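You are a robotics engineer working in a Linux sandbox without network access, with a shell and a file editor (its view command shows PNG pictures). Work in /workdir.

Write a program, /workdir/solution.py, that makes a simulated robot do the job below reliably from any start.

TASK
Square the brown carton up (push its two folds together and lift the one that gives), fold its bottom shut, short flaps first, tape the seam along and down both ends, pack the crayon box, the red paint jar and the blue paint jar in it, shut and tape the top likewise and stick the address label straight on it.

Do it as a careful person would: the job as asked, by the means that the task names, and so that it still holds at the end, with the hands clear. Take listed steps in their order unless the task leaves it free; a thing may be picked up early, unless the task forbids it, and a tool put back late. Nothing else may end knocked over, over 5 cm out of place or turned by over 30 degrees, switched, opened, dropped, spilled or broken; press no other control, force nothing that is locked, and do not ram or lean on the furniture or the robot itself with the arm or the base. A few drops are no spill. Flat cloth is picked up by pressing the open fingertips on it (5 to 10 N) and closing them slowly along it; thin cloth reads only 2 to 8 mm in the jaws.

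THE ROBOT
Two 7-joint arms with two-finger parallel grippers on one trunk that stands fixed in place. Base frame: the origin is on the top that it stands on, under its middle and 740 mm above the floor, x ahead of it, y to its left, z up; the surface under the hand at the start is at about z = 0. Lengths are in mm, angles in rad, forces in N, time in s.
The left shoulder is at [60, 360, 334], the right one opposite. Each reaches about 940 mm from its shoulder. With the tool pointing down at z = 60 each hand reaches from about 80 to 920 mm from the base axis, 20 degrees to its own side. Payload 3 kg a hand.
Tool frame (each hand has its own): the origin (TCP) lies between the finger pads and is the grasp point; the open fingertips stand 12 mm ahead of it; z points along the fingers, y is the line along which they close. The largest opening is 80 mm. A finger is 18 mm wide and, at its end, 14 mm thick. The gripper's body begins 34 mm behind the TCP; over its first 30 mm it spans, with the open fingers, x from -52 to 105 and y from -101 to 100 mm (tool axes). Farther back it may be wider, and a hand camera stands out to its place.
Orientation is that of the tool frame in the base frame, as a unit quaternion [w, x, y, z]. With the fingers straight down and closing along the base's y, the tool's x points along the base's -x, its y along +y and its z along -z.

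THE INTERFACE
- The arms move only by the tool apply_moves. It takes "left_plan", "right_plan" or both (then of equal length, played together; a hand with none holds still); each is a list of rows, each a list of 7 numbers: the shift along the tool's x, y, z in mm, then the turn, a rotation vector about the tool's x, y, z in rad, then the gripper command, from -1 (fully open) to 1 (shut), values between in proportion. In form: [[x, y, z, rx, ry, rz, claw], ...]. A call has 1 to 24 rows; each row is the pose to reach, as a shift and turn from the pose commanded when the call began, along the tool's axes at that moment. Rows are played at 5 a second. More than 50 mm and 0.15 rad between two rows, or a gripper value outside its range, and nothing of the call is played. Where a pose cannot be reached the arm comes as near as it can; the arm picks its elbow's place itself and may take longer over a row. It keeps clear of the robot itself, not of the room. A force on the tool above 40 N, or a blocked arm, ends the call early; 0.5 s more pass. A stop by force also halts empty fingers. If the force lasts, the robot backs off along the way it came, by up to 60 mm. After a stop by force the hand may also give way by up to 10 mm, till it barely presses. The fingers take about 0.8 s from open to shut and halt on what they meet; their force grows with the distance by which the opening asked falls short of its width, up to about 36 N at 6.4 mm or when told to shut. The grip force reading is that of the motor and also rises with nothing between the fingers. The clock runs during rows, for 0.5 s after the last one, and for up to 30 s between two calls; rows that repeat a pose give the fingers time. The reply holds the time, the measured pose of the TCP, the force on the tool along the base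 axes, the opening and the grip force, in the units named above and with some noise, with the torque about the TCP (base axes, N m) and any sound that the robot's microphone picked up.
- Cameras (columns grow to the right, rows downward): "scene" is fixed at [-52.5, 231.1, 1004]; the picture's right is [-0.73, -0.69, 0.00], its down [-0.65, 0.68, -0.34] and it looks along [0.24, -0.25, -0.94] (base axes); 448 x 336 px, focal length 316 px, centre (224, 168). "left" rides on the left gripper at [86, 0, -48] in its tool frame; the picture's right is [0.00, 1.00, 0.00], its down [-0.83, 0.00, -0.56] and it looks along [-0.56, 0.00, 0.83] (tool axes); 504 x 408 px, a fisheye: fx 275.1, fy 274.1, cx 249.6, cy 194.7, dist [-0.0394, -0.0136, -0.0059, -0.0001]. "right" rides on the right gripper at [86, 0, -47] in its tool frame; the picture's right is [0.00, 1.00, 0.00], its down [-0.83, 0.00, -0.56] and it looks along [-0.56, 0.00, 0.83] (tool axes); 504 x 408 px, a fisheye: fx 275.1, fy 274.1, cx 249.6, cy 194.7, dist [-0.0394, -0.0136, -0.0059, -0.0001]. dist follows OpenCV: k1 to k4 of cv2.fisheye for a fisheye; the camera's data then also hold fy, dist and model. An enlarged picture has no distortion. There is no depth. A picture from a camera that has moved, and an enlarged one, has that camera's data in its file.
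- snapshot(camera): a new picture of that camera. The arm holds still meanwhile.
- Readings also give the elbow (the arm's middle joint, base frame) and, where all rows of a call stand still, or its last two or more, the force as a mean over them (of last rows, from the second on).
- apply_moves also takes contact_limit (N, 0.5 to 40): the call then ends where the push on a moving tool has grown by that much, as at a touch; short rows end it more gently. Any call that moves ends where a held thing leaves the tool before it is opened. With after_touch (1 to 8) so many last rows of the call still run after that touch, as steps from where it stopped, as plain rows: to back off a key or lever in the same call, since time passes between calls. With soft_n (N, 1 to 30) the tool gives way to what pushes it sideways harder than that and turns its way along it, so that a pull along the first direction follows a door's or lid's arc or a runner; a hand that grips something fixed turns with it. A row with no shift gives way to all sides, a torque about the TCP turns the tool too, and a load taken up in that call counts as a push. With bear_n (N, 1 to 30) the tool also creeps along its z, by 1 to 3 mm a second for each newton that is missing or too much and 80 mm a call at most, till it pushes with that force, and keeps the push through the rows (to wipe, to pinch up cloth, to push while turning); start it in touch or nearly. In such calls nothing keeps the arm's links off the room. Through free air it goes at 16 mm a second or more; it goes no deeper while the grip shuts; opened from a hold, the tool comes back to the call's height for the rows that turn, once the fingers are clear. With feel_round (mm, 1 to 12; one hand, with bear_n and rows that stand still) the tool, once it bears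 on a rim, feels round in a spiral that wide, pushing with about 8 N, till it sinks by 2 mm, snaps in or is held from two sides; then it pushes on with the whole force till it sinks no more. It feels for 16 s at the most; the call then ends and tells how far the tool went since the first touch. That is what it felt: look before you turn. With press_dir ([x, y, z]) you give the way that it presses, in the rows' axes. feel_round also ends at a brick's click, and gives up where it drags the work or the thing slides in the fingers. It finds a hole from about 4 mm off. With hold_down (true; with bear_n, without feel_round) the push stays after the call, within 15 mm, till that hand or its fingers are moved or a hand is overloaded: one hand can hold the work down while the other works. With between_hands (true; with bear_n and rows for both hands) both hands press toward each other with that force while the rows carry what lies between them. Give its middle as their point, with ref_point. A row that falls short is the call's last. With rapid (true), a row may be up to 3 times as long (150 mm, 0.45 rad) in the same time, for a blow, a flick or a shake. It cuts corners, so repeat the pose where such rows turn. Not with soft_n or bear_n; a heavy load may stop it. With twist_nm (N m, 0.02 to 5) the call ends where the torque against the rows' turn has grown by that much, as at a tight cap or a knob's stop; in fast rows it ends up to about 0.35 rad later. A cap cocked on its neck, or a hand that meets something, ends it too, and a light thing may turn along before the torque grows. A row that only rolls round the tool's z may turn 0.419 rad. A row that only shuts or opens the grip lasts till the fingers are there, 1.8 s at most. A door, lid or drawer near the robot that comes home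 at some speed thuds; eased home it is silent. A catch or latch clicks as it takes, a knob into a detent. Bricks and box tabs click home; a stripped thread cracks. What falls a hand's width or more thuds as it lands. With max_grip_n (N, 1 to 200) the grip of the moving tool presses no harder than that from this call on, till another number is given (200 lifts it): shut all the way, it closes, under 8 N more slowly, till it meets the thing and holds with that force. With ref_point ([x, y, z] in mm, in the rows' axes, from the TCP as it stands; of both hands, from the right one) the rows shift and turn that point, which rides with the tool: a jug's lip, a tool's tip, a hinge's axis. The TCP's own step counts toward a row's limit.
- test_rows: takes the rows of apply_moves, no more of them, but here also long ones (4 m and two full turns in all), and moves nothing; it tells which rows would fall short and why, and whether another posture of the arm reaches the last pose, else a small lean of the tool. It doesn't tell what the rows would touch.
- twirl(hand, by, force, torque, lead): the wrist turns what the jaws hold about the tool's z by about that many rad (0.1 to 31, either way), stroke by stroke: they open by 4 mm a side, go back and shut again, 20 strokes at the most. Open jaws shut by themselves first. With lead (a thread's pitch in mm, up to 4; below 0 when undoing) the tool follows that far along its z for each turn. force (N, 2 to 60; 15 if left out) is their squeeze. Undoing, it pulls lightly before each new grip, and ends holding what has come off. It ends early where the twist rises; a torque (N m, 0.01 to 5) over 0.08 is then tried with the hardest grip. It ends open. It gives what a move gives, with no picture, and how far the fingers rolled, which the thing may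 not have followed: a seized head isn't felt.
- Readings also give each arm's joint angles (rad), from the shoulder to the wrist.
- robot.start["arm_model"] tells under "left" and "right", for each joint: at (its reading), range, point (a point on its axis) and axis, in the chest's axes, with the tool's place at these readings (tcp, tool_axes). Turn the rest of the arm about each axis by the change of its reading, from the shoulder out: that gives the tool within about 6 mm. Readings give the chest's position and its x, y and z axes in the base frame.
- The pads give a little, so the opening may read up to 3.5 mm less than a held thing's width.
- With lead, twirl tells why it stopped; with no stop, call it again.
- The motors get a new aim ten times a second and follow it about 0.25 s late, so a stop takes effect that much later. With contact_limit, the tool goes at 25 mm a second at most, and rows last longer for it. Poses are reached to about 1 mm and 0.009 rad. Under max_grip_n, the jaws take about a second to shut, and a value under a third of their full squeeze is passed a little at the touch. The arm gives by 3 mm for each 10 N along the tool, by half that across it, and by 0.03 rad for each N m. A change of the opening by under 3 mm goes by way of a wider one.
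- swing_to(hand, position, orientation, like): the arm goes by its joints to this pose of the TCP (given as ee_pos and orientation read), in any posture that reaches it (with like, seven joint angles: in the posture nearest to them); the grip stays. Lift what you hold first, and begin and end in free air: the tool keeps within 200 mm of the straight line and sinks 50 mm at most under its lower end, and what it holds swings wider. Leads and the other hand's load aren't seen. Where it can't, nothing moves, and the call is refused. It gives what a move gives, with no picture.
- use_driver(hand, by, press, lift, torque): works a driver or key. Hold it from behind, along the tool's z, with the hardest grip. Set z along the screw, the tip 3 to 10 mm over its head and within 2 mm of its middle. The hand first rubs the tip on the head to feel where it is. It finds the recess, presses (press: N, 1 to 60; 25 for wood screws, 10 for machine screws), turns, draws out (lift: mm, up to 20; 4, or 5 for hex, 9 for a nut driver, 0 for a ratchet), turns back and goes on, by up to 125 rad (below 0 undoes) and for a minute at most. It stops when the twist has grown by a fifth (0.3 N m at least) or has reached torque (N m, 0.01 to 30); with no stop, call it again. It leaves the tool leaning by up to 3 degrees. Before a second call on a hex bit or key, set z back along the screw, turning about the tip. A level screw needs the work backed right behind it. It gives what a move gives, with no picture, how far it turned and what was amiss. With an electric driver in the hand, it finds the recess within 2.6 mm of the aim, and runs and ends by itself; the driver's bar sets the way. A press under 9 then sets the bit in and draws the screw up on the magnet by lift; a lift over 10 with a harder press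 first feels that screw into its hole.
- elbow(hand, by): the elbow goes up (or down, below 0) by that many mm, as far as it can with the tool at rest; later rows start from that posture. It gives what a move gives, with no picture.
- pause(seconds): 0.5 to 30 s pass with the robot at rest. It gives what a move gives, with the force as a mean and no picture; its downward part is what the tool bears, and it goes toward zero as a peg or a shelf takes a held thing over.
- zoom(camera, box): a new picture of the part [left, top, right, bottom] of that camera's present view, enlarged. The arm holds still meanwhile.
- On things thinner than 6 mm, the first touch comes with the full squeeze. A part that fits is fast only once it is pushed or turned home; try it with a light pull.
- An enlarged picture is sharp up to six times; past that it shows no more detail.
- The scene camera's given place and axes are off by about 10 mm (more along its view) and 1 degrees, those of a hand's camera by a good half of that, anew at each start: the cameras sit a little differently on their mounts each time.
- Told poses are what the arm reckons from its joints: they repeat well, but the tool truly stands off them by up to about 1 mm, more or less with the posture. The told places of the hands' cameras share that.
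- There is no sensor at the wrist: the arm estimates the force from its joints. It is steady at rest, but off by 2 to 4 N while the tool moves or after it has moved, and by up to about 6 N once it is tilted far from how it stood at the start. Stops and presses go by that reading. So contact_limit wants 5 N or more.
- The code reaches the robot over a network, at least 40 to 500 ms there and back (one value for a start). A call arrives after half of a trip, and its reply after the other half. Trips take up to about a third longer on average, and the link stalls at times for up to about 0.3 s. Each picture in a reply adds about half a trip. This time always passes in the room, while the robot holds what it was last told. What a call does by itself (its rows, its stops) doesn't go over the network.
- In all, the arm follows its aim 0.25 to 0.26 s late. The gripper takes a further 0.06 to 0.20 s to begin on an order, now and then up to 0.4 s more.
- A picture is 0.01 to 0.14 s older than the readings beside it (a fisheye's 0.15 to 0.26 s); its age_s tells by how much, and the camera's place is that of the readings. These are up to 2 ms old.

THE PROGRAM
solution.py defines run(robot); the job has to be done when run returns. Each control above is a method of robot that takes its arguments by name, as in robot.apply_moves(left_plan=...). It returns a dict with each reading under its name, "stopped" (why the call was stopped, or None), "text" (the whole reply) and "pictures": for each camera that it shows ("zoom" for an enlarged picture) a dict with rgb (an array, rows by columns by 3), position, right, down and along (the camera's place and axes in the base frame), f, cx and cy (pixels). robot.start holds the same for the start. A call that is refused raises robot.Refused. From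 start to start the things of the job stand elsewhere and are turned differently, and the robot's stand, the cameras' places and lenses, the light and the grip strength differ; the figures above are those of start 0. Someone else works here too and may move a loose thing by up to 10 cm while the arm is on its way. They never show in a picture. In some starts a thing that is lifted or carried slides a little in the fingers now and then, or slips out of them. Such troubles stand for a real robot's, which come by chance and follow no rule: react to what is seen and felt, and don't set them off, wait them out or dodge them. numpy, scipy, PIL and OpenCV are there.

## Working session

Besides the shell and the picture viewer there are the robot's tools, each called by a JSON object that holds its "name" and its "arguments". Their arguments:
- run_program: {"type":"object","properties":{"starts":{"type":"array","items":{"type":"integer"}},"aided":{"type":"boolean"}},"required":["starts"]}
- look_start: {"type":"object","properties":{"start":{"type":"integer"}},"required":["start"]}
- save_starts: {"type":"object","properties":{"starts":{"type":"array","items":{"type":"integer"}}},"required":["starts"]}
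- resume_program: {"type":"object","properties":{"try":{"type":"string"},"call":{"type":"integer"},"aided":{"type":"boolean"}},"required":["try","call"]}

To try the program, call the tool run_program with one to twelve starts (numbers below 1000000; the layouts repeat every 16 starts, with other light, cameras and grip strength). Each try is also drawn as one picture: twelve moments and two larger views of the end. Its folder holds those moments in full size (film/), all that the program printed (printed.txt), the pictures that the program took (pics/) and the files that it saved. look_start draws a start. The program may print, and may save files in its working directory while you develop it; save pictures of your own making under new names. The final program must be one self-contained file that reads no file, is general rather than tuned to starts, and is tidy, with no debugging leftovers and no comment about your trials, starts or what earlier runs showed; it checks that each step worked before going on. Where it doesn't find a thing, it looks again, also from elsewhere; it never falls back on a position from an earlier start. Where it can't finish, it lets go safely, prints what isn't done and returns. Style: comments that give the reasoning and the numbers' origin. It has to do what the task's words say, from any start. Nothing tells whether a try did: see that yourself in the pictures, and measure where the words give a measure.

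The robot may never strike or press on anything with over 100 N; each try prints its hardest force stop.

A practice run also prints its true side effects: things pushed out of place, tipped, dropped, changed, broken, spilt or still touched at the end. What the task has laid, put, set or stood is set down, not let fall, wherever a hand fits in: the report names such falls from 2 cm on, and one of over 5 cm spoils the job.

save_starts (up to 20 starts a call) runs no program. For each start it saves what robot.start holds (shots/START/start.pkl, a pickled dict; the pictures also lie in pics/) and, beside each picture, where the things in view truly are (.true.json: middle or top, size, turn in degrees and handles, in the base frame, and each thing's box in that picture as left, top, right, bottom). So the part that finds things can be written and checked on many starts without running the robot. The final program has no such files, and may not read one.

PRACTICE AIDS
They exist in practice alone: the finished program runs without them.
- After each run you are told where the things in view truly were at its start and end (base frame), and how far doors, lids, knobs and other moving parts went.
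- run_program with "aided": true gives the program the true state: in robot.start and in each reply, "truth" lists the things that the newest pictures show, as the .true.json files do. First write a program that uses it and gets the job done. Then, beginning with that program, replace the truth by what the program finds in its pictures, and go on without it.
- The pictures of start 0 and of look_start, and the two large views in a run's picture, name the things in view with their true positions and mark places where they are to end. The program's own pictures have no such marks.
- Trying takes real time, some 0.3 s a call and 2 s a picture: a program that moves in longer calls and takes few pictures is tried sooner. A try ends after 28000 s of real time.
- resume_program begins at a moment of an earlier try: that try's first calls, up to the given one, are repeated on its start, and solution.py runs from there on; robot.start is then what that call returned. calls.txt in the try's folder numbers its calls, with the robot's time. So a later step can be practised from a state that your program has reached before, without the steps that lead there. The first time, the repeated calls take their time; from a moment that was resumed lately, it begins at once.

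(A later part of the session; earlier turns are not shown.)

{"name": "run_program", "arguments": {"starts": [16,17,18,20,21,22,23,24,25,26,28,29], "aided": true}}

```text
start 16: the program ran to its end; ended at 793 s after 358 calls; force stops 0; side effects: parcel back top is still touched; parcel front top is still touched; parcel gun is still touched; picture: runs/054_start16/film.png
truly, at the start (base frame, mm): crayon box middle [363.0, 158.0, 17.0], turned -40.0 degrees; brown carton inside top [73.0, -164.0, 74.0], turned -107.0 degrees; paint jar middle [389.0, 252.0, 26.0], turned -43.0 degrees; paint jar middle [455.0, 191.0, 26.0], turned -43.0 degrees; address label middle [39.0, 128.0, 75.0], turned -76.0 degrees; carton leaflet middle [514.0, -173.0, 133.0], turned -93.0 degrees; goods board middle [392.0, 188.0, 3.0], turned -43.0 degrees; brown carton left top flap middle [198.0, -171.0, 8.0], turned to 0.0 degrees (shut 90.0, open 0.0); brown carton front top flap middle [193.0, -201.0, 2.0], turned to 0.0 degrees (shut 90.0, open 0.0); purple painting shirt middle [370.0, 541.0, 6.0], its own corners (two of the hem, then the upper outer ends) [[203.0, 310.0, 8.0], [536.0, 310.0, 3.0], [622.0, 655.0, 3.0], [118.0, 655.0, 8.0]], the middle of its top edge [370.0, 744.0, 6.0], 100% lying open; brown carton back top flap middle [151.0, -335.0, 11.0], turned to 0.0 degrees (shut 90.0, open 0.0); orange painting shirt middle [330.0, 541.0, 2.0], its own corners (two of the hem, then the upper outer ends) [[163.0, 310.0, 2.0], [497.0, 310.0, 2.0], [582.0, 656.0, 2.0], [78.0, 656.0, 3.0]], the middle of its top edge [330.0, 744.0, 2.0], 100% lying open
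truly, at the end (base frame, mm): brown carton middle [537.0, -126.0, 50.0], turned -78.0 degrees; crayon box middle [474.0, -196.0, 18.0], turned 13.0 degrees; paint jar middle [433.0, -133.0, 26.0], turned -2.0 degrees; paint jar middle [497.0, -123.0, 25.0], turned 166.0 degrees; address label middle [39.0, 128.0, 75.0], turned -76.0 degrees; brown carton left top flap middle [454.0, -78.0, 91.0], turned to 95.7 degrees (shut 90.0, open 0.0); brown carton front top flap middle [502.0, -134.0, 98.0], turned to 90.4 degrees (shut 90.0, open 0.0); brown carton back top flap middle [432.0, -153.0, 98.0], turned to 90.4 degrees (shut 90.0, open 0.0); red tape gun middle [504.0, -323.0, 215.0], turned 117.0 degrees; brown carton left wall middle [445.0, -44.0, 50.0], turned to 88.1 degrees (shut 90.0, open 0.0); brown carton back wall middle [397.0, -161.0, 50.0], turned to 91.9 degrees (shut 90.0, open 0.0); brown carton right top flap middle [480.0, -208.0, 92.0], turned to 92.8 degrees (shut 90.0, open 0.0); brown carton front bottom flap middle [502.0, -134.0, 2.0], turned to 90.0 degrees (shut 90.0, open 0.0); brown carton right wall middle [489.0, -243.0, 50.0], turned to 88.1 degrees (shut 90.0, open 0.0); goods board middle [392.0, 188.0, 3.0], turned -43.0 degrees; label feeder middle [76.0, 137.0, 38.0], turned -76.0 degrees
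truly, parts that move: brown carton left top flap turns from 90 (shut) to 0 (open) degrees: 0 at the start, -146.2 to 157.7 on the way, 95.7 at the end; brown carton front top flap turns from 90 (shut) to 0 (open) degrees: 0 at the start, -101.8 to 90.4 on the way, 90.4 at the end; brown carton back top flap turns from 90 (shut) to 0 (open) degrees: 0 at the start, -100.3 to 90.4 on the way, 90.4 at the end; brown carton left wall turns from 90 (shut) to 0 (open) degrees: 2 at the start, 2 to 130.1 on the way, 88.1 at the end; brown carton back wall turns from 90 (shut) to 0 (open) degrees: 178 at the start, 49.9 to 178 on the way, 91.9 at the end; brown carton left bottom flap turns from 90 (shut) to 0 (open) degrees: 0 at the start, 0 to 148.4 on the way, 89.7 at the end; brown carton front bottom flap turns from 90 (shut) to 0 (open) degrees: 0 at the start, -1.4 to 90.3 on the way, 90 at the end; brown carton back bottom flap turns from 90 (shut) to 0 (open) degrees: 0 at the start, -1.5 to 90.3 on the way, 90 at the end

start 17: the program ran to its end; ended at 152 s after 79 calls; force stops 0; side effects: none; picture: runs/054_start17/film.png
truly, at the start (base frame, mm): crayon box middle [285.0, 76.0, 17.0], turned 109.0 degrees; brown carton inside top [39.0, -184.0, 74.0], turned -73.0 degrees; paint jar middle [214.0, 9.0, 26.0], turned 106.0 degrees; paint jar middle [189.0, 96.0, 26.0], turned 106.0 degrees; address label middle [8.0, 148.0, 75.0], turned -77.0 degrees; carton leaflet middle [526.0, -138.0, 133.0], turned -97.0 degrees; red tape gun middle [165.0, -541.0, 29.0], turned 13.0 degrees; brown carton right top flap middle [205.0, -312.0, 4.0], turned to -0.0 degrees (shut 90.0, open 0.0); brown carton back top flap middle [200.0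, -282.0, 11.0], turned to 0.0 degrees (shut 90.0, open 0.0)
truly, at the end (base frame, mm): crayon box middle [285.0, 76.0, 17.0], turned 109.0 degrees; brown carton inside top [436.0, -169.0, 74.0], turned -98.0 degrees; paint jar middle [214.0, 9.0, 26.0], turned 106.0 degrees; paint jar middle [189.0, 96.0, 26.0], turned 106.0 degrees; address label middle [8.0, 148.0, 75.0], turned -77.0 degrees; brown carton left top flap middle [561.0, -156.0, 8.0], turned to 0.0 degrees (shut 90.0, open 0.0); brown carton left wall middle [482.0, -145.0, 8.0], turned to 2.0 degrees (shut 90.0, open 0.0); brown carton front top flap middle [561.0, -186.0, 2.0], turned to 0.1 degrees (shut 90.0, open 0.0); brown carton left bottom flap middle [403.0, -133.0, 8.0], turned to 0.0 degrees (shut 90.0, open 0.0); brown carton front bottom flap middle [395.0, -163.0, 2.0], turned to 0.0 degrees (shut 90.0, open 0.0); brown carton back top flap middle [541.0, -325.0, 11.0], turned to 0.0 degrees (shut 90.0, open 0.0); brown carton back wall middle [458.0, -313.0, 11.0], turned to 178.0 degrees (shut 90.0, open 0.0); brown carton right top flap middle [533.0, -354.0, 4.0], turned to 0.0 degrees (shut 90.0, open 0.0); brown carton right wall middle [454.0, -343.0, 4.0], turned to 2.0 degrees (shut 90.0, open 0.0); brown carton back bottom flap middle [375.0, -301.0, 11.0], turned to 0.0 degrees (shut 90.0, open 0.0); carton leaflet middle [509.0, -822.0, 133.0], turned -90.0 degrees
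truly, parts that move: brown carton right top flap turns from 90 (shut) to 0 (open) degrees: -0 at the start, -0 to -0 on the way, 0 at the end; brown carton back top flap turns from 90 (shut) to 0 (open) degrees: 0 at the start, 0 to 0 on the way, 0 at the end; brown carton front top flap turns from 90 (shut) to 0 (open) degrees: 0 at the start, 0 to 0.1 on the way, 0.1 at the end; brown carton back wall turns from 90 (shut) to 0 (open) degrees: 178 at the start, 178 to 178 on the way, 178 at the end; brown carton right wall turns from 90 (shut) to 0 (open) degrees: 2 at the start, 2 to 2 on the way, 2 at the end; brown carton left top flap turns from 90 (shut) to 0 (open) degrees: 0 at the start, 0 to 0 on the way, 0 at the end; brown carton left wall turns from 90 (shut) to 0 (open) degrees: 2 at the start, 2 to 2 on the way, 2 at the end; brown carton back bottom flap turns from 90 (shut) to 0 (open) degrees: 0 at the start, 0 to 0 on the way, 0 at the end

start 18: the program ran to its end; ended at 925 s after 444 calls; force stops 0; side effects: parcel gun is still touched; picture: runs/054_start18/film.png
truly, at the start (base frame, mm): crayon box middle [245.0, 188.0, 17.0], turned -111.0 degrees; brown carton inside top [123.0, -125.0, 74.0], turned -106.0 degrees; paint jar middle [343.0, 194.0, 26.0], turned -114.0 degrees; paint jar middle [306.0, 112.0, 26.0], turned -114.0 degrees; address label middle [6.0, 157.0, 75.0], turned -106.0 degrees; carton leaflet middle [516.0, -170.0, 133.0], turned -86.0 degrees; goods board middle [283.0, 171.0, 3.0], turned -114.0 degrees; purple painting shirt middle [370.0, 541.0, 6.0], its own corners (two of the hem, then the upper outer ends) [[203.0, 310.0, 8.0], [536.0, 310.0, 3.0], [622.0, 655.0, 3.0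], [118.0, 655.0, 8.0]], the middle of its top edge [370.0, 744.0, 6.0], 100% lying open; orange painting shirt middle [330.0, 541.0, 2.0], its own corners (two of the hem, then the upper outer ends) [[163.0, 310.0, 2.0], [497.0, 310.0, 2.0], [582.0, 656.0, 2.0], [78.0, 656.0, 3.0]], the middle of its top edge [330.0, 744.0, 2.0], 100% lying open; brown carton left top flap middle [248.0, -129.0, 8.0], turned to 0.0 degrees (shut 90.0, open 0.0); brown carton front top flap middle [244.0, -159.0, 2.0], turned to 0.0 degrees (shut 90.0, open 0.0)
truly, at the end (base frame, mm): brown carton middle [542.0, -129.0, 50.0], turned -73.0 degrees; address label middle [6.0, 157.0, 75.0], turned -106.0 degrees; red tape gun middle [414.0, 67.0, 299.0], turned -78.0 degrees; brown carton front top flap middle [508.0, -140.0, 98.0], turned to 90.7 degrees (shut 90.0, open 0.0); brown carton left top flap middle [454.0, -87.0, 91.0], turned to 95.8 degrees (shut 90.0, open 0.0); brown carton back top flap middle [439.0, -162.0, 98.0], turned to 90.5 degrees (shut 90.0, open 0.0); brown carton left wall middle [443.0, -54.0, 50.0], turned to 89.7 degrees (shut 90.0, open 0.0); brown carton back wall middle [405.0, -172.0, 50.0], turned to 90.3 degrees (shut 90.0, open 0.0); goods board middle [283.0, 171.0, 3.0], turned -114.0 degrees
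truly, parts that move: brown carton left top flap turns from 90 (shut) to 0 (open) degrees: 0 at the start, -147.6 to 158 on the way, 95.8 at the end; brown carton front top flap turns from 90 (shut) to 0 (open) degrees: 0 at the start, -101 to 90.7 on the way, 90.7 at the end; brown carton back top flap turns from 90 (shut) to 0 (open) degrees: 0 at the start, -99.9 to 90.7 on the way, 90.5 at the end; brown carton left wall turns from 90 (shut) to 0 (open) degrees: 2 at the start, 2 to 129.5 on the way, 89.7 at the end; brown carton back wall turns from 90 (shut) to 0 (open) degrees: 178 at the start, 50.5 to 178 on the way, 90.3 at the end; brown carton back bottom flap turns from 90 (shut) to 0 (open) degrees: 0 at the start, -0.8 to 90.3 on the way, 90 at the end; brown carton left bottom flap turns from 90 (shut) to 0 (open) degrees: 0 at the start, 0 to 146.6 on the way, 89.7 at the end; brown carton front bottom flap turns from 90 (shut) to 0 (open) degrees: 0 at the start, -1.4 to 90.3 on the way, 90 at the end

start 20: the program ran to its end; ended at 290 s after 124 calls; force stops 0; side effects: none; picture: runs/054_start20/film.png
truly, at the start (base frame, mm): crayon box middle [325.0, 256.0, 17.0], turned 179.0 degrees; brown carton inside top [68.0, -165.0, 74.0], turned -90.0 degrees; paint jar middle [364.0, 166.0, 26.0], turned 176.0 degrees; paint jar middle [274.0, 172.0, 26.0], turned 176.0 degrees; address label middle [22.0, 165.0, 75.0], turned -90.0 degrees; carton leaflet middle [510.0, -165.0, 133.0], turned -90.0 degrees; purple painting shirt middle [370.0, 541.0, 6.0], its own corners (two of the hem, then the upper outer ends) [[203.0, 310.0, 8.0], [536.0, 310.0, 3.0], [622.0, 655.0, 3.0], [118.0, 655.0, 8.0]], the middle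 of its top edge [370.0, 744.0, 6.0], 100% lying open; goods board middle [322.0, 214.0, 3.0], turned 176.0 degrees; orange painting shirt middle [330.0, 541.0, 2.0], its own corners (two of the hem, then the upper outer ends) [[163.0, 310.0, 2.0], [497.0, 310.0, 2.0], [582.0, 656.0, 2.0], [78.0, 656.0, 3.0]], the middle of its top edge [330.0, 744.0, 2.0], 100% lying open
truly, at the end (base frame, mm): brown carton middle [393.0, -163.0, 119.0], turned -73.0 degrees; brown carton inside top [461.0, -142.0, 161.0], turned -73.0 degrees; paint jar middle [274.0, 172.0, 26.0], turned 176.0 degrees; address label middle [22.0, 165.0, 75.0], turned -90.0 degrees; red tape gun middle [170.0, -515.0, 29.0], turned 10.0 degrees; green rag middle [73.0, -893.0, 18.0], its own corners [[6.0, -955.0, 3.0], [42.0, -883.0, 1.0], [102.0, -765.0, 1.0], [63.0, -940.0, 4.0]], 27% lying open; pink rag middle [259.0, -897.0, 18.0], its own corners [[255.0, -934.0, 1.0], [303.0, -817.0, 3.0], [286.0, -844.0, 25.0], [194.0, -1008.0, 1.0]], 29% lying open; purple painting shirt middle [370.0, 541.0, 6.0], its own corners (two of the hem, then the upper outer ends) [[203.0, 310.0, 8.0], [536.0, 310.0, 3.0], [622.0, 655.0, 3.0], [118.0, 655.0, 8.0]], the middle of its top edge [370.0, 744.0, 6.0], 100% lying open; orange painting shirt middle [330.0, 541.0, 2.0], its own corners (two of the hem, then the upper outer ends) [[163.0, 310.0, 2.0], [497.0, 310.0, 2.0], [582.0, 656.0, 2.0], [78.0, 656.0, 3.0]], the middle of its top edge [330.0, 744.0, 2.0], 100% lying open
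truly, parts that move: brown carton back top flap turns from 90 (shut) to 0 (open) degrees: 0 at the start, 0 to 0.8 on the way, 0.5 at the end; brown carton left top flap turns from 90 (shut) to 0 (open) degrees: 0 at the start, 0 to 0.5 on the way, 0.3 at the end; brown carton back wall turns from 90 (shut) to 0 (open) degrees: 178 at the start, 49.8 to 178 on the way, 92.3 at the end; brown carton left wall turns from 90 (shut) to 0 (open) degrees: 2 at the start, 2 to 130.2 on the way, 87.7 at the end; brown carton back bottom flap turns from 90 (shut) to 0 (open) degrees: 0 at the start, -1.5 to 87.4 on the way, 51.2 at the end; brown carton front bottom flap turns from 90 (shut) to 0 (open) degrees: 0 at the start, -1.5 to 87 on the way, 50.9 at the end; brown carton left bottom flap turns from 90 (shut) to 0 (open) degrees: 0 at the start, 0 to 148.3 on the way, 88.5 at the end; brown carton front top flap turns from 90 (shut) to 0 (open) degrees: 0 at the start, 0 to 0.9 on the way, 0.9 at the end

start 21: the program ran to its end; ended at 273 s after 123 calls; force stops 0; side effects: none; picture: runs/054_start21/film.png
truly, at the start (base frame, mm): crayon box middle [235.0, 63.0, 17.0], turned -37.0 degrees; brown carton inside top [68.0, -165.0, 74.0], turned -90.0 degrees; paint jar middle [257.0, 158.0, 26.0], turned -40.0 degrees; paint jar middle [325.0, 100.0, 26.0], turned -40.0 degrees; address label middle [22.0, 165.0, 75.0], turned -90.0 degrees; carton leaflet middle [510.0, -165.0, 133.0], turned -90.0 degrees
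truly, at the end (base frame, mm): brown carton middle [399.0, -161.0, 119.0], turned -75.0 degrees; brown carton inside top [468.0, -142.0, 161.0], turned -75.0 degrees; paint jar middle [325.0, 100.0, 26.0], turned -40.0 degrees; red tape gun middle [170.0, -515.0, 29.0], turned 10.0 degrees; green rag middle [73.0, -893.0, 18.0], its own corners [[6.0, -955.0, 3.0], [42.0, -883.0, 1.0], [102.0, -765.0, 1.0], [63.0, -940.0, 4.0]], 27% lying open; pink rag middle [259.0, -897.0, 18.0], its own corners [[255.0, -934.0, 1.0], [303.0, -817.0, 3.0], [286.0, -844.0, 25.0], [194.0, -1008.0, 1.0]], 29% lying open; purple painting shirt middle [370.0, 541.0, 6.0], its own corners (two of the hem, then the upper outer ends) [[203.0, 310.0, 8.0], [536.0, 310.0, 3.0], [622.0, 655.0, 3.0], [118.0, 655.0, 8.0]], the middle of its top edge [370.0, 744.0, 6.0], 100% lying open
truly, parts that move: brown carton back top flap turns from 90 (shut) to 0 (open) degrees: 0 at the start, 0 to 0.9 on the way, 0.3 at the end; brown carton front top flap turns from 90 (shut) to 0 (open) degrees: 0 at the start, 0 to 0.7 on the way, 0.7 at the end; brown carton left top flap turns from 90 (shut) to 0 (open) degrees: 0 at the start, 0 to 0.4 on the way, 0.4 at the end; brown carton back wall turns from 90 (shut) to 0 (open) degrees: 178 at the start, 50.7 to 178 on the way, 91 at the end; brown carton left wall turns from 90 (shut) to 0 (open) degrees: 2 at the start, 2 to 129.3 on the way, 89 at the end; brown carton back bottom flap turns from 90 (shut) to 0 (open) degrees: 0 at the start, -1.5 to 87.6 on the way, 51.3 at the end; brown carton front bottom flap turns from 90 (shut) to 0 (open) degrees: 0 at the start, -1.5 to 85.7 on the way, 50 at the end; brown carton left bottom flap turns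 from 90 (shut) to 0 (open) degrees: 0 at the start, 0 to 147.1 on the way, 87.5 at the end

start 22: the program ran to its end; ended at 820 s after 381 calls; force stops 0; side effects: none; picture: runs/054_start22/film.png
truly, at the start (base frame, mm): crayon box middle [321.0, 199.0, 17.0], turned 103.0 degrees; brown carton inside top [68.0, -165.0, 74.0], turned -90.0 degrees; paint jar middle [243.0, 140.0, 26.0], turned 100.0 degrees; address label middle [22.0, 165.0, 75.0], turned -90.0 degrees; carton leaflet middle [510.0, -165.0, 133.0], turned -90.0 degrees
truly, at the end (base frame, mm): brown carton middle [531.0, -118.0, 50.0], turned -74.0 degrees; crayon box middle [468.0, -180.0, 18.0], turned -162.0 degrees; brown carton inside top [462.0, -138.0, 8.0], turned -74.0 degrees; paint jar middle [425.0, -131.0, 26.0], turned -162.0 degrees; paint jar middle [488.0, -112.0, 26.0], turned -48.0 degrees; address label middle [22.0, 165.0, 75.0], turned -90.0 degrees; brown carton front top flap middle [496.0, -128.0, 98.0], turned to 90.6 degrees (shut 90.0, open 0.0); brown carton left top flap middle [444.0, -75.0, 91.0], turned to 94.3 degrees (shut 90.0, open 0.0); brown carton back top flap middle [427.0, -150.0, 98.0], turned to 90.6 degrees (shut 90.0, open 0.0); red tape gun middle [344.0, -543.0, 29.0], turned -5.0 degrees; brown carton left wall middle [434.0, -41.0, 50.0], turned to 89.2 degrees (shut 90.0, open 0.0); brown carton right wall middle [490.0, -237.0, 50.0], turned to 89.2 degrees (shut 90.0, open 0.0); brown carton right top flap middle [500.0, -270.0, 87.0], turned to -101.4 degrees (shut 90.0, open 0.0); brown carton right bottom flap middle [479.0, -203.0, 5.0], turned to 89.7 degrees (shut 90.0, open 0.0); brown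 carton back wall middle [393.0, -159.0, 50.0], turned to 90.8 degrees (shut 90.0, open 0.0); brown carton back bottom flap middle [427.0, -150.0, 2.0], turned to 90.0 degrees (shut 90.0, open 0.0)
truly, parts that move: brown carton front top flap turns from 90 (shut) to 0 (open) degrees: 0 at the start, -99.9 to 90.6 on the way, 90.6 at the end; brown carton back top flap turns from 90 (shut) to 0 (open) degrees: 0 at the start, -100.4 to 90.7 on the way, 90.6 at the end; brown carton left top flap turns from 90 (shut) to 0 (open) degrees: 0 at the start, -145.6 to 152.7 on the way, 94.3 at the end; brown carton back wall turns from 90 (shut) to 0 (open) degrees: 178 at the start, 50.3 to 178 on the way, 90.8 at the end; brown carton left wall turns from 90 (shut) to 0 (open) degrees: 2 at the start, 2 to 129.7 on the way, 89.2 at the end; brown carton back bottom flap turns from 90 (shut) to 0 (open) degrees: 0 at the start, -1.4 to 90.4 on the way, 90 at the end; brown carton left bottom flap turns from 90 (shut) to 0 (open) degrees: 0 at the start, 0 to 148.6 on the way, 89.7 at the end; brown carton front bottom flap turns from 90 (shut) to 0 (open) degrees: 0 at the start, -1.5 to 90.3 on the way, 89.9 at the end

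start 23: the program ran to its end; ended at 400 s after 184 calls; force stops 0; side effects: parcel gun is still touched; picture: runs/054_start23/film.png
truly, at the start (base frame, mm): crayon box middle [348.0, 145.0, 17.0], turned 21.0 degrees; brown carton inside top [81.0, -87.0, 74.0], turned -88.0 degrees; paint jar middle [278.0, 213.0, 26.0], turned 18.0 degrees; paint jar middle [364.0, 241.0, 26.0], turned 18.0 degrees; address label middle [27.0, 177.0, 75.0], turned -113.0 degrees; carton leaflet middle [492.0, -173.0, 133.0], turned -92.0 degrees; purple painting shirt middle [370.0, 541.0, 6.0], its own corners (two of the hem, then the upper outer ends) [[203.0, 310.0, 8.0], [536.0, 310.0, 3.0], [621.0, 655.0, 3.0], [118.0, 655.0, 8.0]], the middle of its top edge [370.0, 744.0, 6.0], 100% lying open; orange painting shirt middle [330.0, 541.0, 2.0], its own corners (two of the hem, then the upper outer ends) [[163.0, 310.0, 2.0], [497.0, 310.0, 2.0], [582.0, 656.0, 2.0], [77.0, 656.0, 3.0]], the middle of its top edge [330.0, 744.0, 2.0], 100% lying open; goods board middle [335.0, 185.0, 3.0], turned 18.0 degrees; brown carton left top flap middle [202.0, -52.0, 8.0], turned to 0.0 degrees (shut 90.0, open 0.0); brown carton front top flap middle [206.0, -82.0, 2.0], turned to 0.0 degrees (shut 90.0, open 0.0)
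truly, at the end (base frame, mm): brown carton middle [397.0, -162.0, 119.0], turned -76.0 degrees; brown carton inside top [467.0, -144.0, 161.0], turned -76.0 degrees; paint jar middle [278.0, 213.0, 26.0], turned 18.0 degrees; paint jar middle [364.0, 241.0, 26.0], turned 18.0 degrees; address label middle [27.0, 177.0, 75.0], turned -113.0 degrees; red tape gun middle [413.0, 72.0, 370.0], turned -78.0 degrees; brown carton back bottom flap middle [503.0, -138.0, 167.0], turned to 90.2 degrees (shut 90.0, open 0.0); brown carton back wall middle [537.0, -129.0, 119.0], turned to 91.0 degrees (shut 90.0, open 0.0); brown carton left bottom flap middle [451.0, -81.0, 163.0], turned to 90.0 degrees (shut 90.0, open 0.0); brown carton right bottom flap middle [484.0, -210.0, 163.0], turned to 90.0 degrees (shut 90.0, open 0.0); brown carton front bottom flap middle [432.0, -153.0, 167.0], turned to 90.3 degrees (shut 90.0, open 0.0); brown carton left wall middle [443.0, -47.0, 119.0], turned to 89.0 degrees (shut 90.0, open 0.0); brown carton right wall middle [492.0, -244.0, 119.0], turned to 89.0 degrees (shut 90.0, open 0.0); brown carton left top flap middle [443.0, -47.0, 39.0], turned to 0.3 degrees (shut 90.0, open 0.0); brown carton right top flap middle [492.0, -244.0, 39.0], turned to 0.0 degrees (shut 90.0, open 0.0); brown carton front top flap middle [397.0, -162.0, 35.0], turned to 0.2 degrees (shut 90.0, open 0.0)
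truly, parts that move: brown carton left top flap turns from 90 (shut) to 0 (open) degrees: 0 at the start, 0 to 0.5 on the way, 0.3 at the end; brown carton front top flap turns from 90 (shut) to 0 (open) degrees: 0 at the start, 0 to 1.1 on the way, 0.2 at the end; brown carton back top flap turns from 90 (shut) to 0 (open) degrees: 0 at the start, -0.1 to 0.9 on the way, 0.3 at the end; brown carton back wall turns from 90 (shut) to 0 (open) degrees: 178 at the start, 50.4 to 178 on the way, 91 at the end; brown carton back bottom flap turns from 90 (shut) to 0 (open) degrees: 0 at the start, -1.5 to 90.3 on the way, 90.2 at the end; brown carton left wall turns from 90 (shut) to 0 (open) degrees: 2 at the start, 2 to 129.6 on the way, 89 at the end; brown carton front bottom flap turns from 90 (shut) to 0 (open) degrees: 0 at the start, -1.5 to 90.3 on the way, 90.3 at the end; brown carton right top flap turns from 90 (shut) to 0 (open) degrees: -0 at the start, -0 to -0 on the way, 0 at the end

start 24: the program ran to its end; ended at 324 s after 125 calls; force stops 0; side effects: none; picture: runs/054_start24/film.png
truly, at the start (base frame, mm): crayon box middle [263.0, 108.0, 17.0], turned 88.0 degrees; brown carton inside top [68.0, -165.0, 74.0], turned -90.0 degrees; paint jar middle [173.0, 70.0, 26.0], turned 85.0 degrees; address label middle [22.0, 165.0, 75.0], turned -90.0 degrees; carton leaflet middle [510.0, -165.0, 133.0], turned -90.0 degrees; brown carton back top flap middle [194.0, -305.0, 11.0], turned to 0.0 degrees (shut 90.0, open 0.0); red tape gun middle [170.0, -515.0, 29.0], turned 10.0 degrees; brown carton front top flap middle [194.0, -165.0, 2.0], turned to 0.0 degrees (shut 90.0, open 0.0); brown carton left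 top flap middle [190.0, -135.0, 8.0], turned to 0.0 degrees (shut 90.0, open 0.0); brown carton back wall middle [111.0, -305.0, 11.0], turned to 178.0 degrees (shut 90.0, open 0.0)
truly, at the end (base frame, mm): brown carton middle [399.0, -166.0, 119.0], turned -72.0 degrees; brown carton inside top [467.0, -144.0, 161.0], turned -72.0 degrees; red tape gun middle [170.0, -515.0, 29.0], turned 10.0 degrees; green rag middle [73.0, -893.0, 18.0], its own corners [[6.0, -955.0, 3.0], [42.0, -883.0, 1.0], [103.0, -765.0, 1.0], [64.0, -940.0, 4.0]], 27% lying open; pink rag middle [259.0, -897.0, 18.0], its own corners [[256.0, -933.0, 1.0], [303.0, -817.0, 3.0], [286.0, -844.0, 25.0], [194.0, -1008.0, 1.0]], 29% lying open; purple painting shirt middle [370.0, 541.0, 6.0], its own corners (two of the hem, then the upper outer ends) [[203.0, 310.0, 8.0], [536.0, 310.0, 3.0], [621.0, 655.0, 3.0], [118.0, 655.0, 8.0]], the middle of its top edge [370.0, 744.0, 6.0], 100% lying open
truly, parts that move: brown carton back top flap turns from 90 (shut) to 0 (open) degrees: 0 at the start, 0 to 0.8 on the way, 0.4 at the end; brown carton front top flap turns from 90 (shut) to 0 (open) degrees: 0 at the start, 0 to 0.9 on the way, 0.9 at the end; brown carton left top flap turns from 90 (shut) to 0 (open) degrees: 0 at the start, 0 to 0.5 on the way, 0.3 at the end; brown carton back wall turns from 90 (shut) to 0 (open) degrees: 178 at the start, 50.2 to 178 on the way, 91.1 at the end; brown carton left wall turns from 90 (shut) to 0 (open) degrees: 2 at the start, 2 to 129.8 on the way, 88.9 at the end; brown carton back bottom flap turns from 90 (shut) to 0 (open) degrees: 0 at the start, -1.4 to 87.1 on the way, 51 at the end; brown carton left bottom flap turns from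 90 (shut) to 0 (open) degrees: 0 at the start, 0 to 150.7 on the way, 88.3 at the end; brown carton front bottom flap turns from 90 (shut) to 0 (open) degrees: 0 at the start, -1.5 to 86 on the way, 50.3 at the end

start 25: the program ran to its end; ended at 198 s after 87 calls; force stops 0; side effects: parcel right is still touched; parcel left is still touched; picture: runs/054_start25/film.png
truly, at the start (base frame, mm): crayon box middle [299.0, 187.0, 17.0], turned 170.0 degrees; brown carton inside top [31.0, -180.0, 74.0], turned -87.0 degrees; paint jar middle [324.0, 92.0, 26.0], turned 167.0 degrees; paint jar middle [236.0, 112.0, 26.0], turned 167.0 degrees; address label middle [22.0, 148.0, 75.0], turned -81.0 degrees; carton leaflet middle [512.0, -188.0, 133.0], turned -96.0 degrees
truly, at the end (base frame, mm): brown carton middle [478.0, -175.0, 13.0], turned -92.0 degrees; crayon box middle [299.0, 187.0, 17.0], turned 170.0 degrees; paint jar middle [324.0, 92.0, 26.0], turned 167.0 degrees; address label middle [22.0, 148.0, 75.0], turned -81.0 degrees; brown carton right wall middle [473.0, -293.0, 93.0], turned to 68.7 degrees (shut 90.0, open 0.0); brown carton left wall middle [481.0, -91.0, 72.0], turned to 68.7 degrees (shut 90.0, open 0.0); brown carton right bottom flap middle [393.0, -290.0, 93.0], turned to -0.0 degrees (shut 90.0, open 0.0); brown carton left bottom flap middle [401.0, -88.0, 72.0], turned to 0.0 degrees (shut 90.0, open 0.0); brown carton left top flap middle [561.0, -95.0, 72.0], turned to 0.4 degrees (shut 90.0, open 0.0); brown carton right top flap middle [552.0, -297.0, 93.0], turned to -0.0 degrees (shut 90.0, open 0.0); brown carton back wall middle [476.0, -210.0, 152.0], turned to 111.3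 degrees (shut 90.0, open 0.0); brown carton back bottom flap middle [392.0, -206.0, 152.0], turned to 0.0 degrees (shut 90.0, open 0.0); brown carton back top flap middle [560.0, -214.0, 152.0], turned to 0.0 degrees (shut 90.0, open 0.0); brown carton front bottom flap middle [394.0, -171.0, 13.0], turned to 0.1 degrees (shut 90.0, open 0.0); brown carton front top flap middle [562.0, -178.0, 13.0], turned to 0.0 degrees (shut 90.0, open 0.0); goods board middle [290.0, 146.0, 3.0], turned 167.0 degrees
truly, parts that move: brown carton back top flap turns from 90 (shut) to 0 (open) degrees: 0 at the start, 0 to 0 on the way, 0 at the end; brown carton front top flap turns from 90 (shut) to 0 (open) degrees: 0 at the start, 0 to 0 on the way, 0 at the end; brown carton left top flap turns from 90 (shut) to 0 (open) degrees: 0 at the start, 0 to 0.5 on the way, 0.4 at the end; brown carton back wall turns from 90 (shut) to 0 (open) degrees: 178 at the start, 50.2 to 178 on the way, 111.3 at the end; brown carton left wall turns from 90 (shut) to 0 (open) degrees: 2 at the start, 2 to 129.8 on the way, 68.7 at the end; brown carton back bottom flap turns from 90 (shut) to 0 (open) degrees: 0 at the start, 0 to 0 on the way, 0 at the end; brown carton right top flap turns from 90 (shut) to 0 (open) degrees: -0 at the start, -0 to -0 on the way, -0 at the end; brown carton left bottom flap turns from 90 (shut) to 0 (open) degrees: 0 at the start, 0 to 0 on the way, 0 at the end

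start 26: the program ran to its end; ended at 628 s after 305 calls; force stops 0; side effects: none; picture: runs/054_start26/film.png
truly, at the start (base frame, mm): crayon box middle [214.0, 38.0, 17.0], turned -86.0 degrees; brown carton inside top [50.0, -184.0, 74.0], turned -86.0 degrees; paint jar middle [300.0, 84.0, 26.0], turned -89.0 degrees; paint jar middle [301.0, -6.0, 26.0], turned -89.0 degrees; address label middle [7.0, 149.0, 75.0], turned -105.0 degrees; carton leaflet middle [514.0, -176.0, 133.0], turned -97.0 degrees; red tape gun middle [172.0, -545.0, 29.0], turned 16.0 degrees
truly, at the end (base frame, mm): brown carton middle [485.0, -274.0, 50.0], turned -66.0 degrees; crayon box middle [430.0, -348.0, 18.0], turned 23.0 degrees; brown carton inside top [419.0, -303.0, 8.0], turned -66.0 degrees; paint jar middle [379.0, -304.0, 26.0], turned -71.0 degrees; paint jar middle [442.0, -277.0, 26.0], turned 127.0 degrees; address label middle [7.0, 149.0, 75.0], turned -105.0 degrees; brown carton front top flap middle [510.0, -263.0, 121.0], turned to -50.0 degrees (shut 90.0, open 0.0); brown carton back top flap middle [329.0, -343.0, 121.0], turned to -49.5 degrees (shut 90.0, open 0.0); brown carton left top flap middle [364.0, -178.0, 101.0], turned to -78.4 degrees (shut 90.0, open 0.0); brown carton right top flap middle [474.0, -428.0, 104.0], turned to -74.3 degrees (shut 90.0, open 0.0); brown carton left wall middle [378.0, -210.0, 50.0], turned to 89.9 degrees (shut 90.0, open 0.0); brown carton back wall middle [353.0, -333.0, 50.0], turned to 90.1 degrees (shut 90.0, open 0.0); brown carton right wall middle [460.0, -397.0, 50.0], turned to 89.9 degrees (shut 90.0, open 0.0); brown carton front bottom flap middle [452.0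, -289.0, 2.0], turned to 90.2 degrees (shut 90.0, open 0.0); brown carton left bottom flap middle [392.0, -243.0, 6.0], turned to 89.8 degrees (shut 90.0, open 0.0); brown carton back bottom flap middle [386.0, -318.0, 2.0], turned to 90.0 degrees (shut 90.0, open 0.0)
truly, parts that move: brown carton back top flap turns from 90 (shut) to 0 (open) degrees: 0 at the start, -99 to 1.1 on the way, -49.5 at the end; brown carton right top flap turns from 90 (shut) to 0 (open) degrees: -0 at the start, -142.2 to -0 on the way, -74.3 at the end; brown carton front top flap turns from 90 (shut) to 0 (open) degrees: 0 at the start, -100.2 to 1 on the way, -50 at the end; brown carton left top flap turns from 90 (shut) to 0 (open) degrees: 0 at the start, -149.9 to 0.5 on the way, -78.4 at the end; brown carton back wall turns from 90 (shut) to 0 (open) degrees: 178 at the start, 49.9 to 178 on the way, 90.1 at the end; brown carton left wall turns from 90 (shut) to 0 (open) degrees: 2 at the start, 2 to 130.1 on the way, 89.9 at the end; brown carton back bottom flap turns from 90 (shut) to 0 (open) degrees: 0 at the start, -1.2 to 90.4 on the way, 90 at the end; brown carton left bottom flap turns from 90 (shut) to 0 (open) degrees: 0 at the start, 0 to 145.8 on the way, 89.8 at the end

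start 28: the program ran to its end; ended at 336 s after 150 calls; force stops 0; side effects: parcel gun is still touched; picture: runs/054_start28/film.png
truly, at the start (base frame, mm): crayon box middle [311.0, -17.0, 17.0], turned 4.0 degrees; brown carton inside top [68.0, -165.0, 74.0], turned -90.0 degrees; paint jar middle [264.0, 69.0, 26.0], turned 1.0 degrees; paint jar middle [354.0, 71.0, 26.0], turned 1.0 degrees; address label middle [22.0, 165.0, 75.0], turned -90.0 degrees; carton leaflet middle [510.0, -165.0, 133.0], turned -90.0 degrees; red tape gun middle [170.0, -515.0, 29.0], turned 10.0 degrees; brown carton back top flap middle [194.0, -305.0, 11.0], turned to 0.0 degrees (shut 90.0, open 0.0)
truly, at the end (base frame, mm): brown carton middle [422.0, -191.0, 119.0], turned -73.0 degrees; crayon box middle [311.0, -17.0, 17.0], turned 4.0 degrees; brown carton inside top [491.0, -170.0, 161.0], turned -73.0 degrees; paint jar middle [264.0, 69.0, 26.0], turned 1.0 degrees; paint jar middle [354.0, 71.0, 26.0], turned 1.0 degrees; address label middle [22.0, 165.0, 75.0], turned -90.0 degrees; brown carton back bottom flap middle [526.0, -161.0, 167.0], turned to 90.4 degrees (shut 90.0, open 0.0); red tape gun middle [517.0, -264.0, 319.0], turned 126.0 degrees; brown carton back wall middle [560.0, -151.0, 119.0], turned to 90.9 degrees (shut 90.0, open 0.0); brown carton left bottom flap middle [472.0, -108.0, 163.0], turned to 90.0 degrees (shut 90.0, open 0.0); brown carton right bottom flap middle [511.0, -234.0, 163.0], turned to 90.0 degrees (shut 90.0, open 0.0); brown carton front bottom flap middle [456.0, -180.0, 167.0], turned to 90.3 degrees (shut 90.0, open 0.0); brown carton left wall middle [462.0, -73.0, 119.0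], turned to 89.1 degrees (shut 90.0, open 0.0); brown carton right wall middle [521.0, -268.0, 119.0], turned to 89.1 degrees (shut 90.0, open 0.0); brown carton left top flap middle [462.0, -73.0, 39.0], turned to 0.3 degrees (shut 90.0, open 0.0); brown carton right top flap middle [521.0, -268.0, 39.0], turned to -0.0 degrees (shut 90.0, open 0.0)
truly, parts that move: brown carton back top flap turns from 90 (shut) to 0 (open) degrees: 0 at the start, 0 to 1.1 on the way, 0.6 at the end; brown carton front top flap turns from 90 (shut) to 0 (open) degrees: 0 at the start, -0.1 to 0.7 on the way, 0.3 at the end; brown carton left top flap turns from 90 (shut) to 0 (open) degrees: 0 at the start, 0 to 0.5 on the way, 0.3 at the end; brown carton back wall turns from 90 (shut) to 0 (open) degrees: 178 at the start, 50.3 to 178 on the way, 90.9 at the end; brown carton left wall turns from 90 (shut) to 0 (open) degrees: 2 at the start, 2 to 129.7 on the way, 89.1 at the end; brown carton back bottom flap turns from 90 (shut) to 0 (open) degrees: 0 at the start, -1.2 to 90.4 on the way, 90.4 at the end; brown carton front bottom flap turns from 90 (shut) to 0 (open) degrees: 0 at the start, -1.5 to 90.3 on the way, 90.3 at the end; brown carton left bottom flap turns from 90 (shut) to 0 (open) degrees: 0 at the start, 0 to 148.8 on the way, 90 at the end

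start 29: the program ran to its end; ended at 282 s after 126 calls; force stops 0; side effects: none; picture: runs/054_start29/film.png
truly, at the start (base frame, mm): crayon box middle [308.0, 177.0, 17.0], turned -179.0 degrees; brown carton inside top [85.0, -130.0, 74.0], turned -95.0 degrees; paint jar middle [350.0, 89.0, 26.0], turned 178.0 degrees; paint jar middle [260.0, 92.0, 26.0], turned 178.0 degrees; address label middle [41.0, 169.0, 75.0], turned -84.0 degrees; carton leaflet middle [499.0, -191.0, 133.0], turned -95.0 degrees; purple painting shirt middle [370.0, 541.0, 6.0], its own corners (two of the hem, then the upper outer ends) [[203.0, 310.0, 8.0], [536.0, 310.0, 3.0], [622.0, 655.0, 3.0], [118.0, 655.0, 8.0]], the middle of its top edge [370.0, 744.0, 6.0], 100% lying open; goods board middle [306.0, 135.0, 3.0], turned 178.0 degrees; orange painting shirt middle [330.0, 541.0, 2.0], its own corners (two of the hem, then the upper outer ends) [[163.0, 310.0, 2.0], [497.0, 310.0, 2.0], [582.0, 656.0, 2.0], [78.0, 656.0, 3.0]], the middle of its top edge [330.0, 744.0, 2.0], 100% lying open
truly, at the end (base frame, mm): brown carton middle [403.0, -171.0, 119.0], turned -69.0 degrees; crayon box middle [308.0, 177.0, 17.0], turned -179.0 degrees; brown carton inside top [470.0, -145.0, 161.0], turned -69.0 degrees; paint jar middle [350.0, 89.0, 26.0], turned 178.0 degrees; paint jar middle [260.0, 92.0, 26.0], turned 178.0 degrees; address label middle [41.0, 169.0, 75.0], turned -84.0 degrees; brown carton left bottom flap middle [442.0, -71.0, 191.0], turned to 38.1 degrees (shut 90.0, open 0.0); brown carton right bottom flap middle [499.0, -219.0, 191.0], turned to 39.2 degrees (shut 90.0, open 0.0); brown carton back bottom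 flap middle [537.0, -120.0, 203.0], turned to 1.2 degrees (shut 90.0, open 0.0); brown carton left wall middle [434.0, -50.0, 119.0], turned to 89.8 degrees (shut 90.0, open 0.0); brown carton right wall middle [507.0, -240.0, 119.0], turned to 89.8 degrees (shut 90.0, open 0.0); brown carton front bottom flap middle [404.0, -170.0, 203.0], turned to 1.4 degrees (shut 90.0, open 0.0); brown carton back wall middle [537.0, -120.0, 119.0], turned to 90.2 degrees (shut 90.0, open 0.0); brown carton left top flap middle [434.0, -50.0, 39.0], turned to 0.3 degrees (shut 90.0, open 0.0); brown carton right top flap middle [506.0, -240.0, 39.0], turned to -0.0 degrees (shut 90.0, open 0.0); brown carton back top flap middle [537.0, -120.0, 35.0], turned to 0.3 degrees (shut 90.0, open 0.0)
truly, parts that move: brown carton back top flap turns from 90 (shut) to 0 (open) degrees: 0 at the start, 0 to 2 on the way, 0.3 at the end; brown carton front top flap turns from 90 (shut) to 0 (open) degrees: 0 at the start, 0 to 1.5 on the way, 0.3 at the end; brown carton left top flap turns from 90 (shut) to 0 (open) degrees: 0 at the start, 0 to 0.5 on the way, 0.3 at the end; brown carton back wall turns from 90 (shut) to 0 (open) degrees: 178 at the start, 50.3 to 178 on the way, 90.2 at the end; brown carton left wall turns from 90 (shut) to 0 (open) degrees: 2 at the start, 2 to 129.7 on the way, 89.8 at the end; brown carton back bottom flap turns from 90 (shut) to 0 (open) degrees: 0 at the start, -1.4 to 3.5 on the way, 1.2 at the end; brown carton left bottom flap turns from 90 (shut) to 0 (open) degrees: 0 at the start, 0 to 72 on the way, 38.1 at the end; brown carton front bottom flap turns from 90 (shut) to 0 (open) degrees: 0 at the start, -1.4 to 3.5 on the way, 1.4 at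 the end
```

```bash
cd /workdir; for d in runs/054*; do echo -n "${d#*_}: "; grep CRASH $d/log.txt | sed -E 's/:[^>]*>/>/g' | cut -c1-260; done; python3 lg.py 054 0 | grep -v CRASH | cut -c1-130 | wc
```

```text
start16: #358 CRASH  >  > lay_tape> press:raise Failed("the roller did not meet the carton") Failed('the roller did not meet the carton')
start17: #79 CRASH  >  > draw_out:raise Failed("the flat carton would not slide to t Failed('the flat carton would not slide to the place for squaring')
start18: #441 CRASH  >  > lay_tape> shift> move> move_both:raise Failed(f"a move was stopped ({stopped})") Failed('a move was stopped (stopped in row 3 (left hand): the arm was blocked
start20: #124 CRASH  >  > tape> take_gun> move> move_both:raise Failed(f"a move was stopped ({stopped})") Failed('a move was stopped (the arm fell short)')
start21: #123 CRASH  >  > tape> take_gun> move> move_both:raise Failed(f"a move was stopped ({stopped})") Failed('a move was stopped (the arm fell short)')
start22: #380 CRASH  >  > put_gun> travel> go_to> swing> check_hold:raise Slipped("a thing slipped out of the fingers" Slipped('a thing slipped out of the fingers')
start23: #182 CRASH  >  > tape> lay_tape> shift> move> move_both:raise Failed(f"a move was stopped ({stopped})") Failed('a move was stopped (stopped in row 3 (left hand): the arm was blocked
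start24: #125 CRASH  >  > tape> take_gun> move> move_both:raise Failed(f"a move was stopped ({stopped})") Failed('a move was stopped (the arm fell short)')
start25: #87 CRASH  >  > bring_to_taping> carry:raise Failed("the hands did not get hold of the ca Failed('the hands did not get hold of the carton')
start26: #305 CRASH  >  > shut_flaps> fold> approach> travel_both:raise Failed("the hands found no way to their work Failed('the hands found no way to their work')
start28: #150 CRASH  >  > tape> lay_tape> travel:raise Failed(f"the {hand} hand found no way to {np Failed('the left hand found no way to [ 551. -146.  214.]')
start29: #126 CRASH  >  > shut_flaps> fold> approach> travel_both:raise Failed("the hands found no way to their work Failed('the hands found no way to their work')
    159    1879    9719
```

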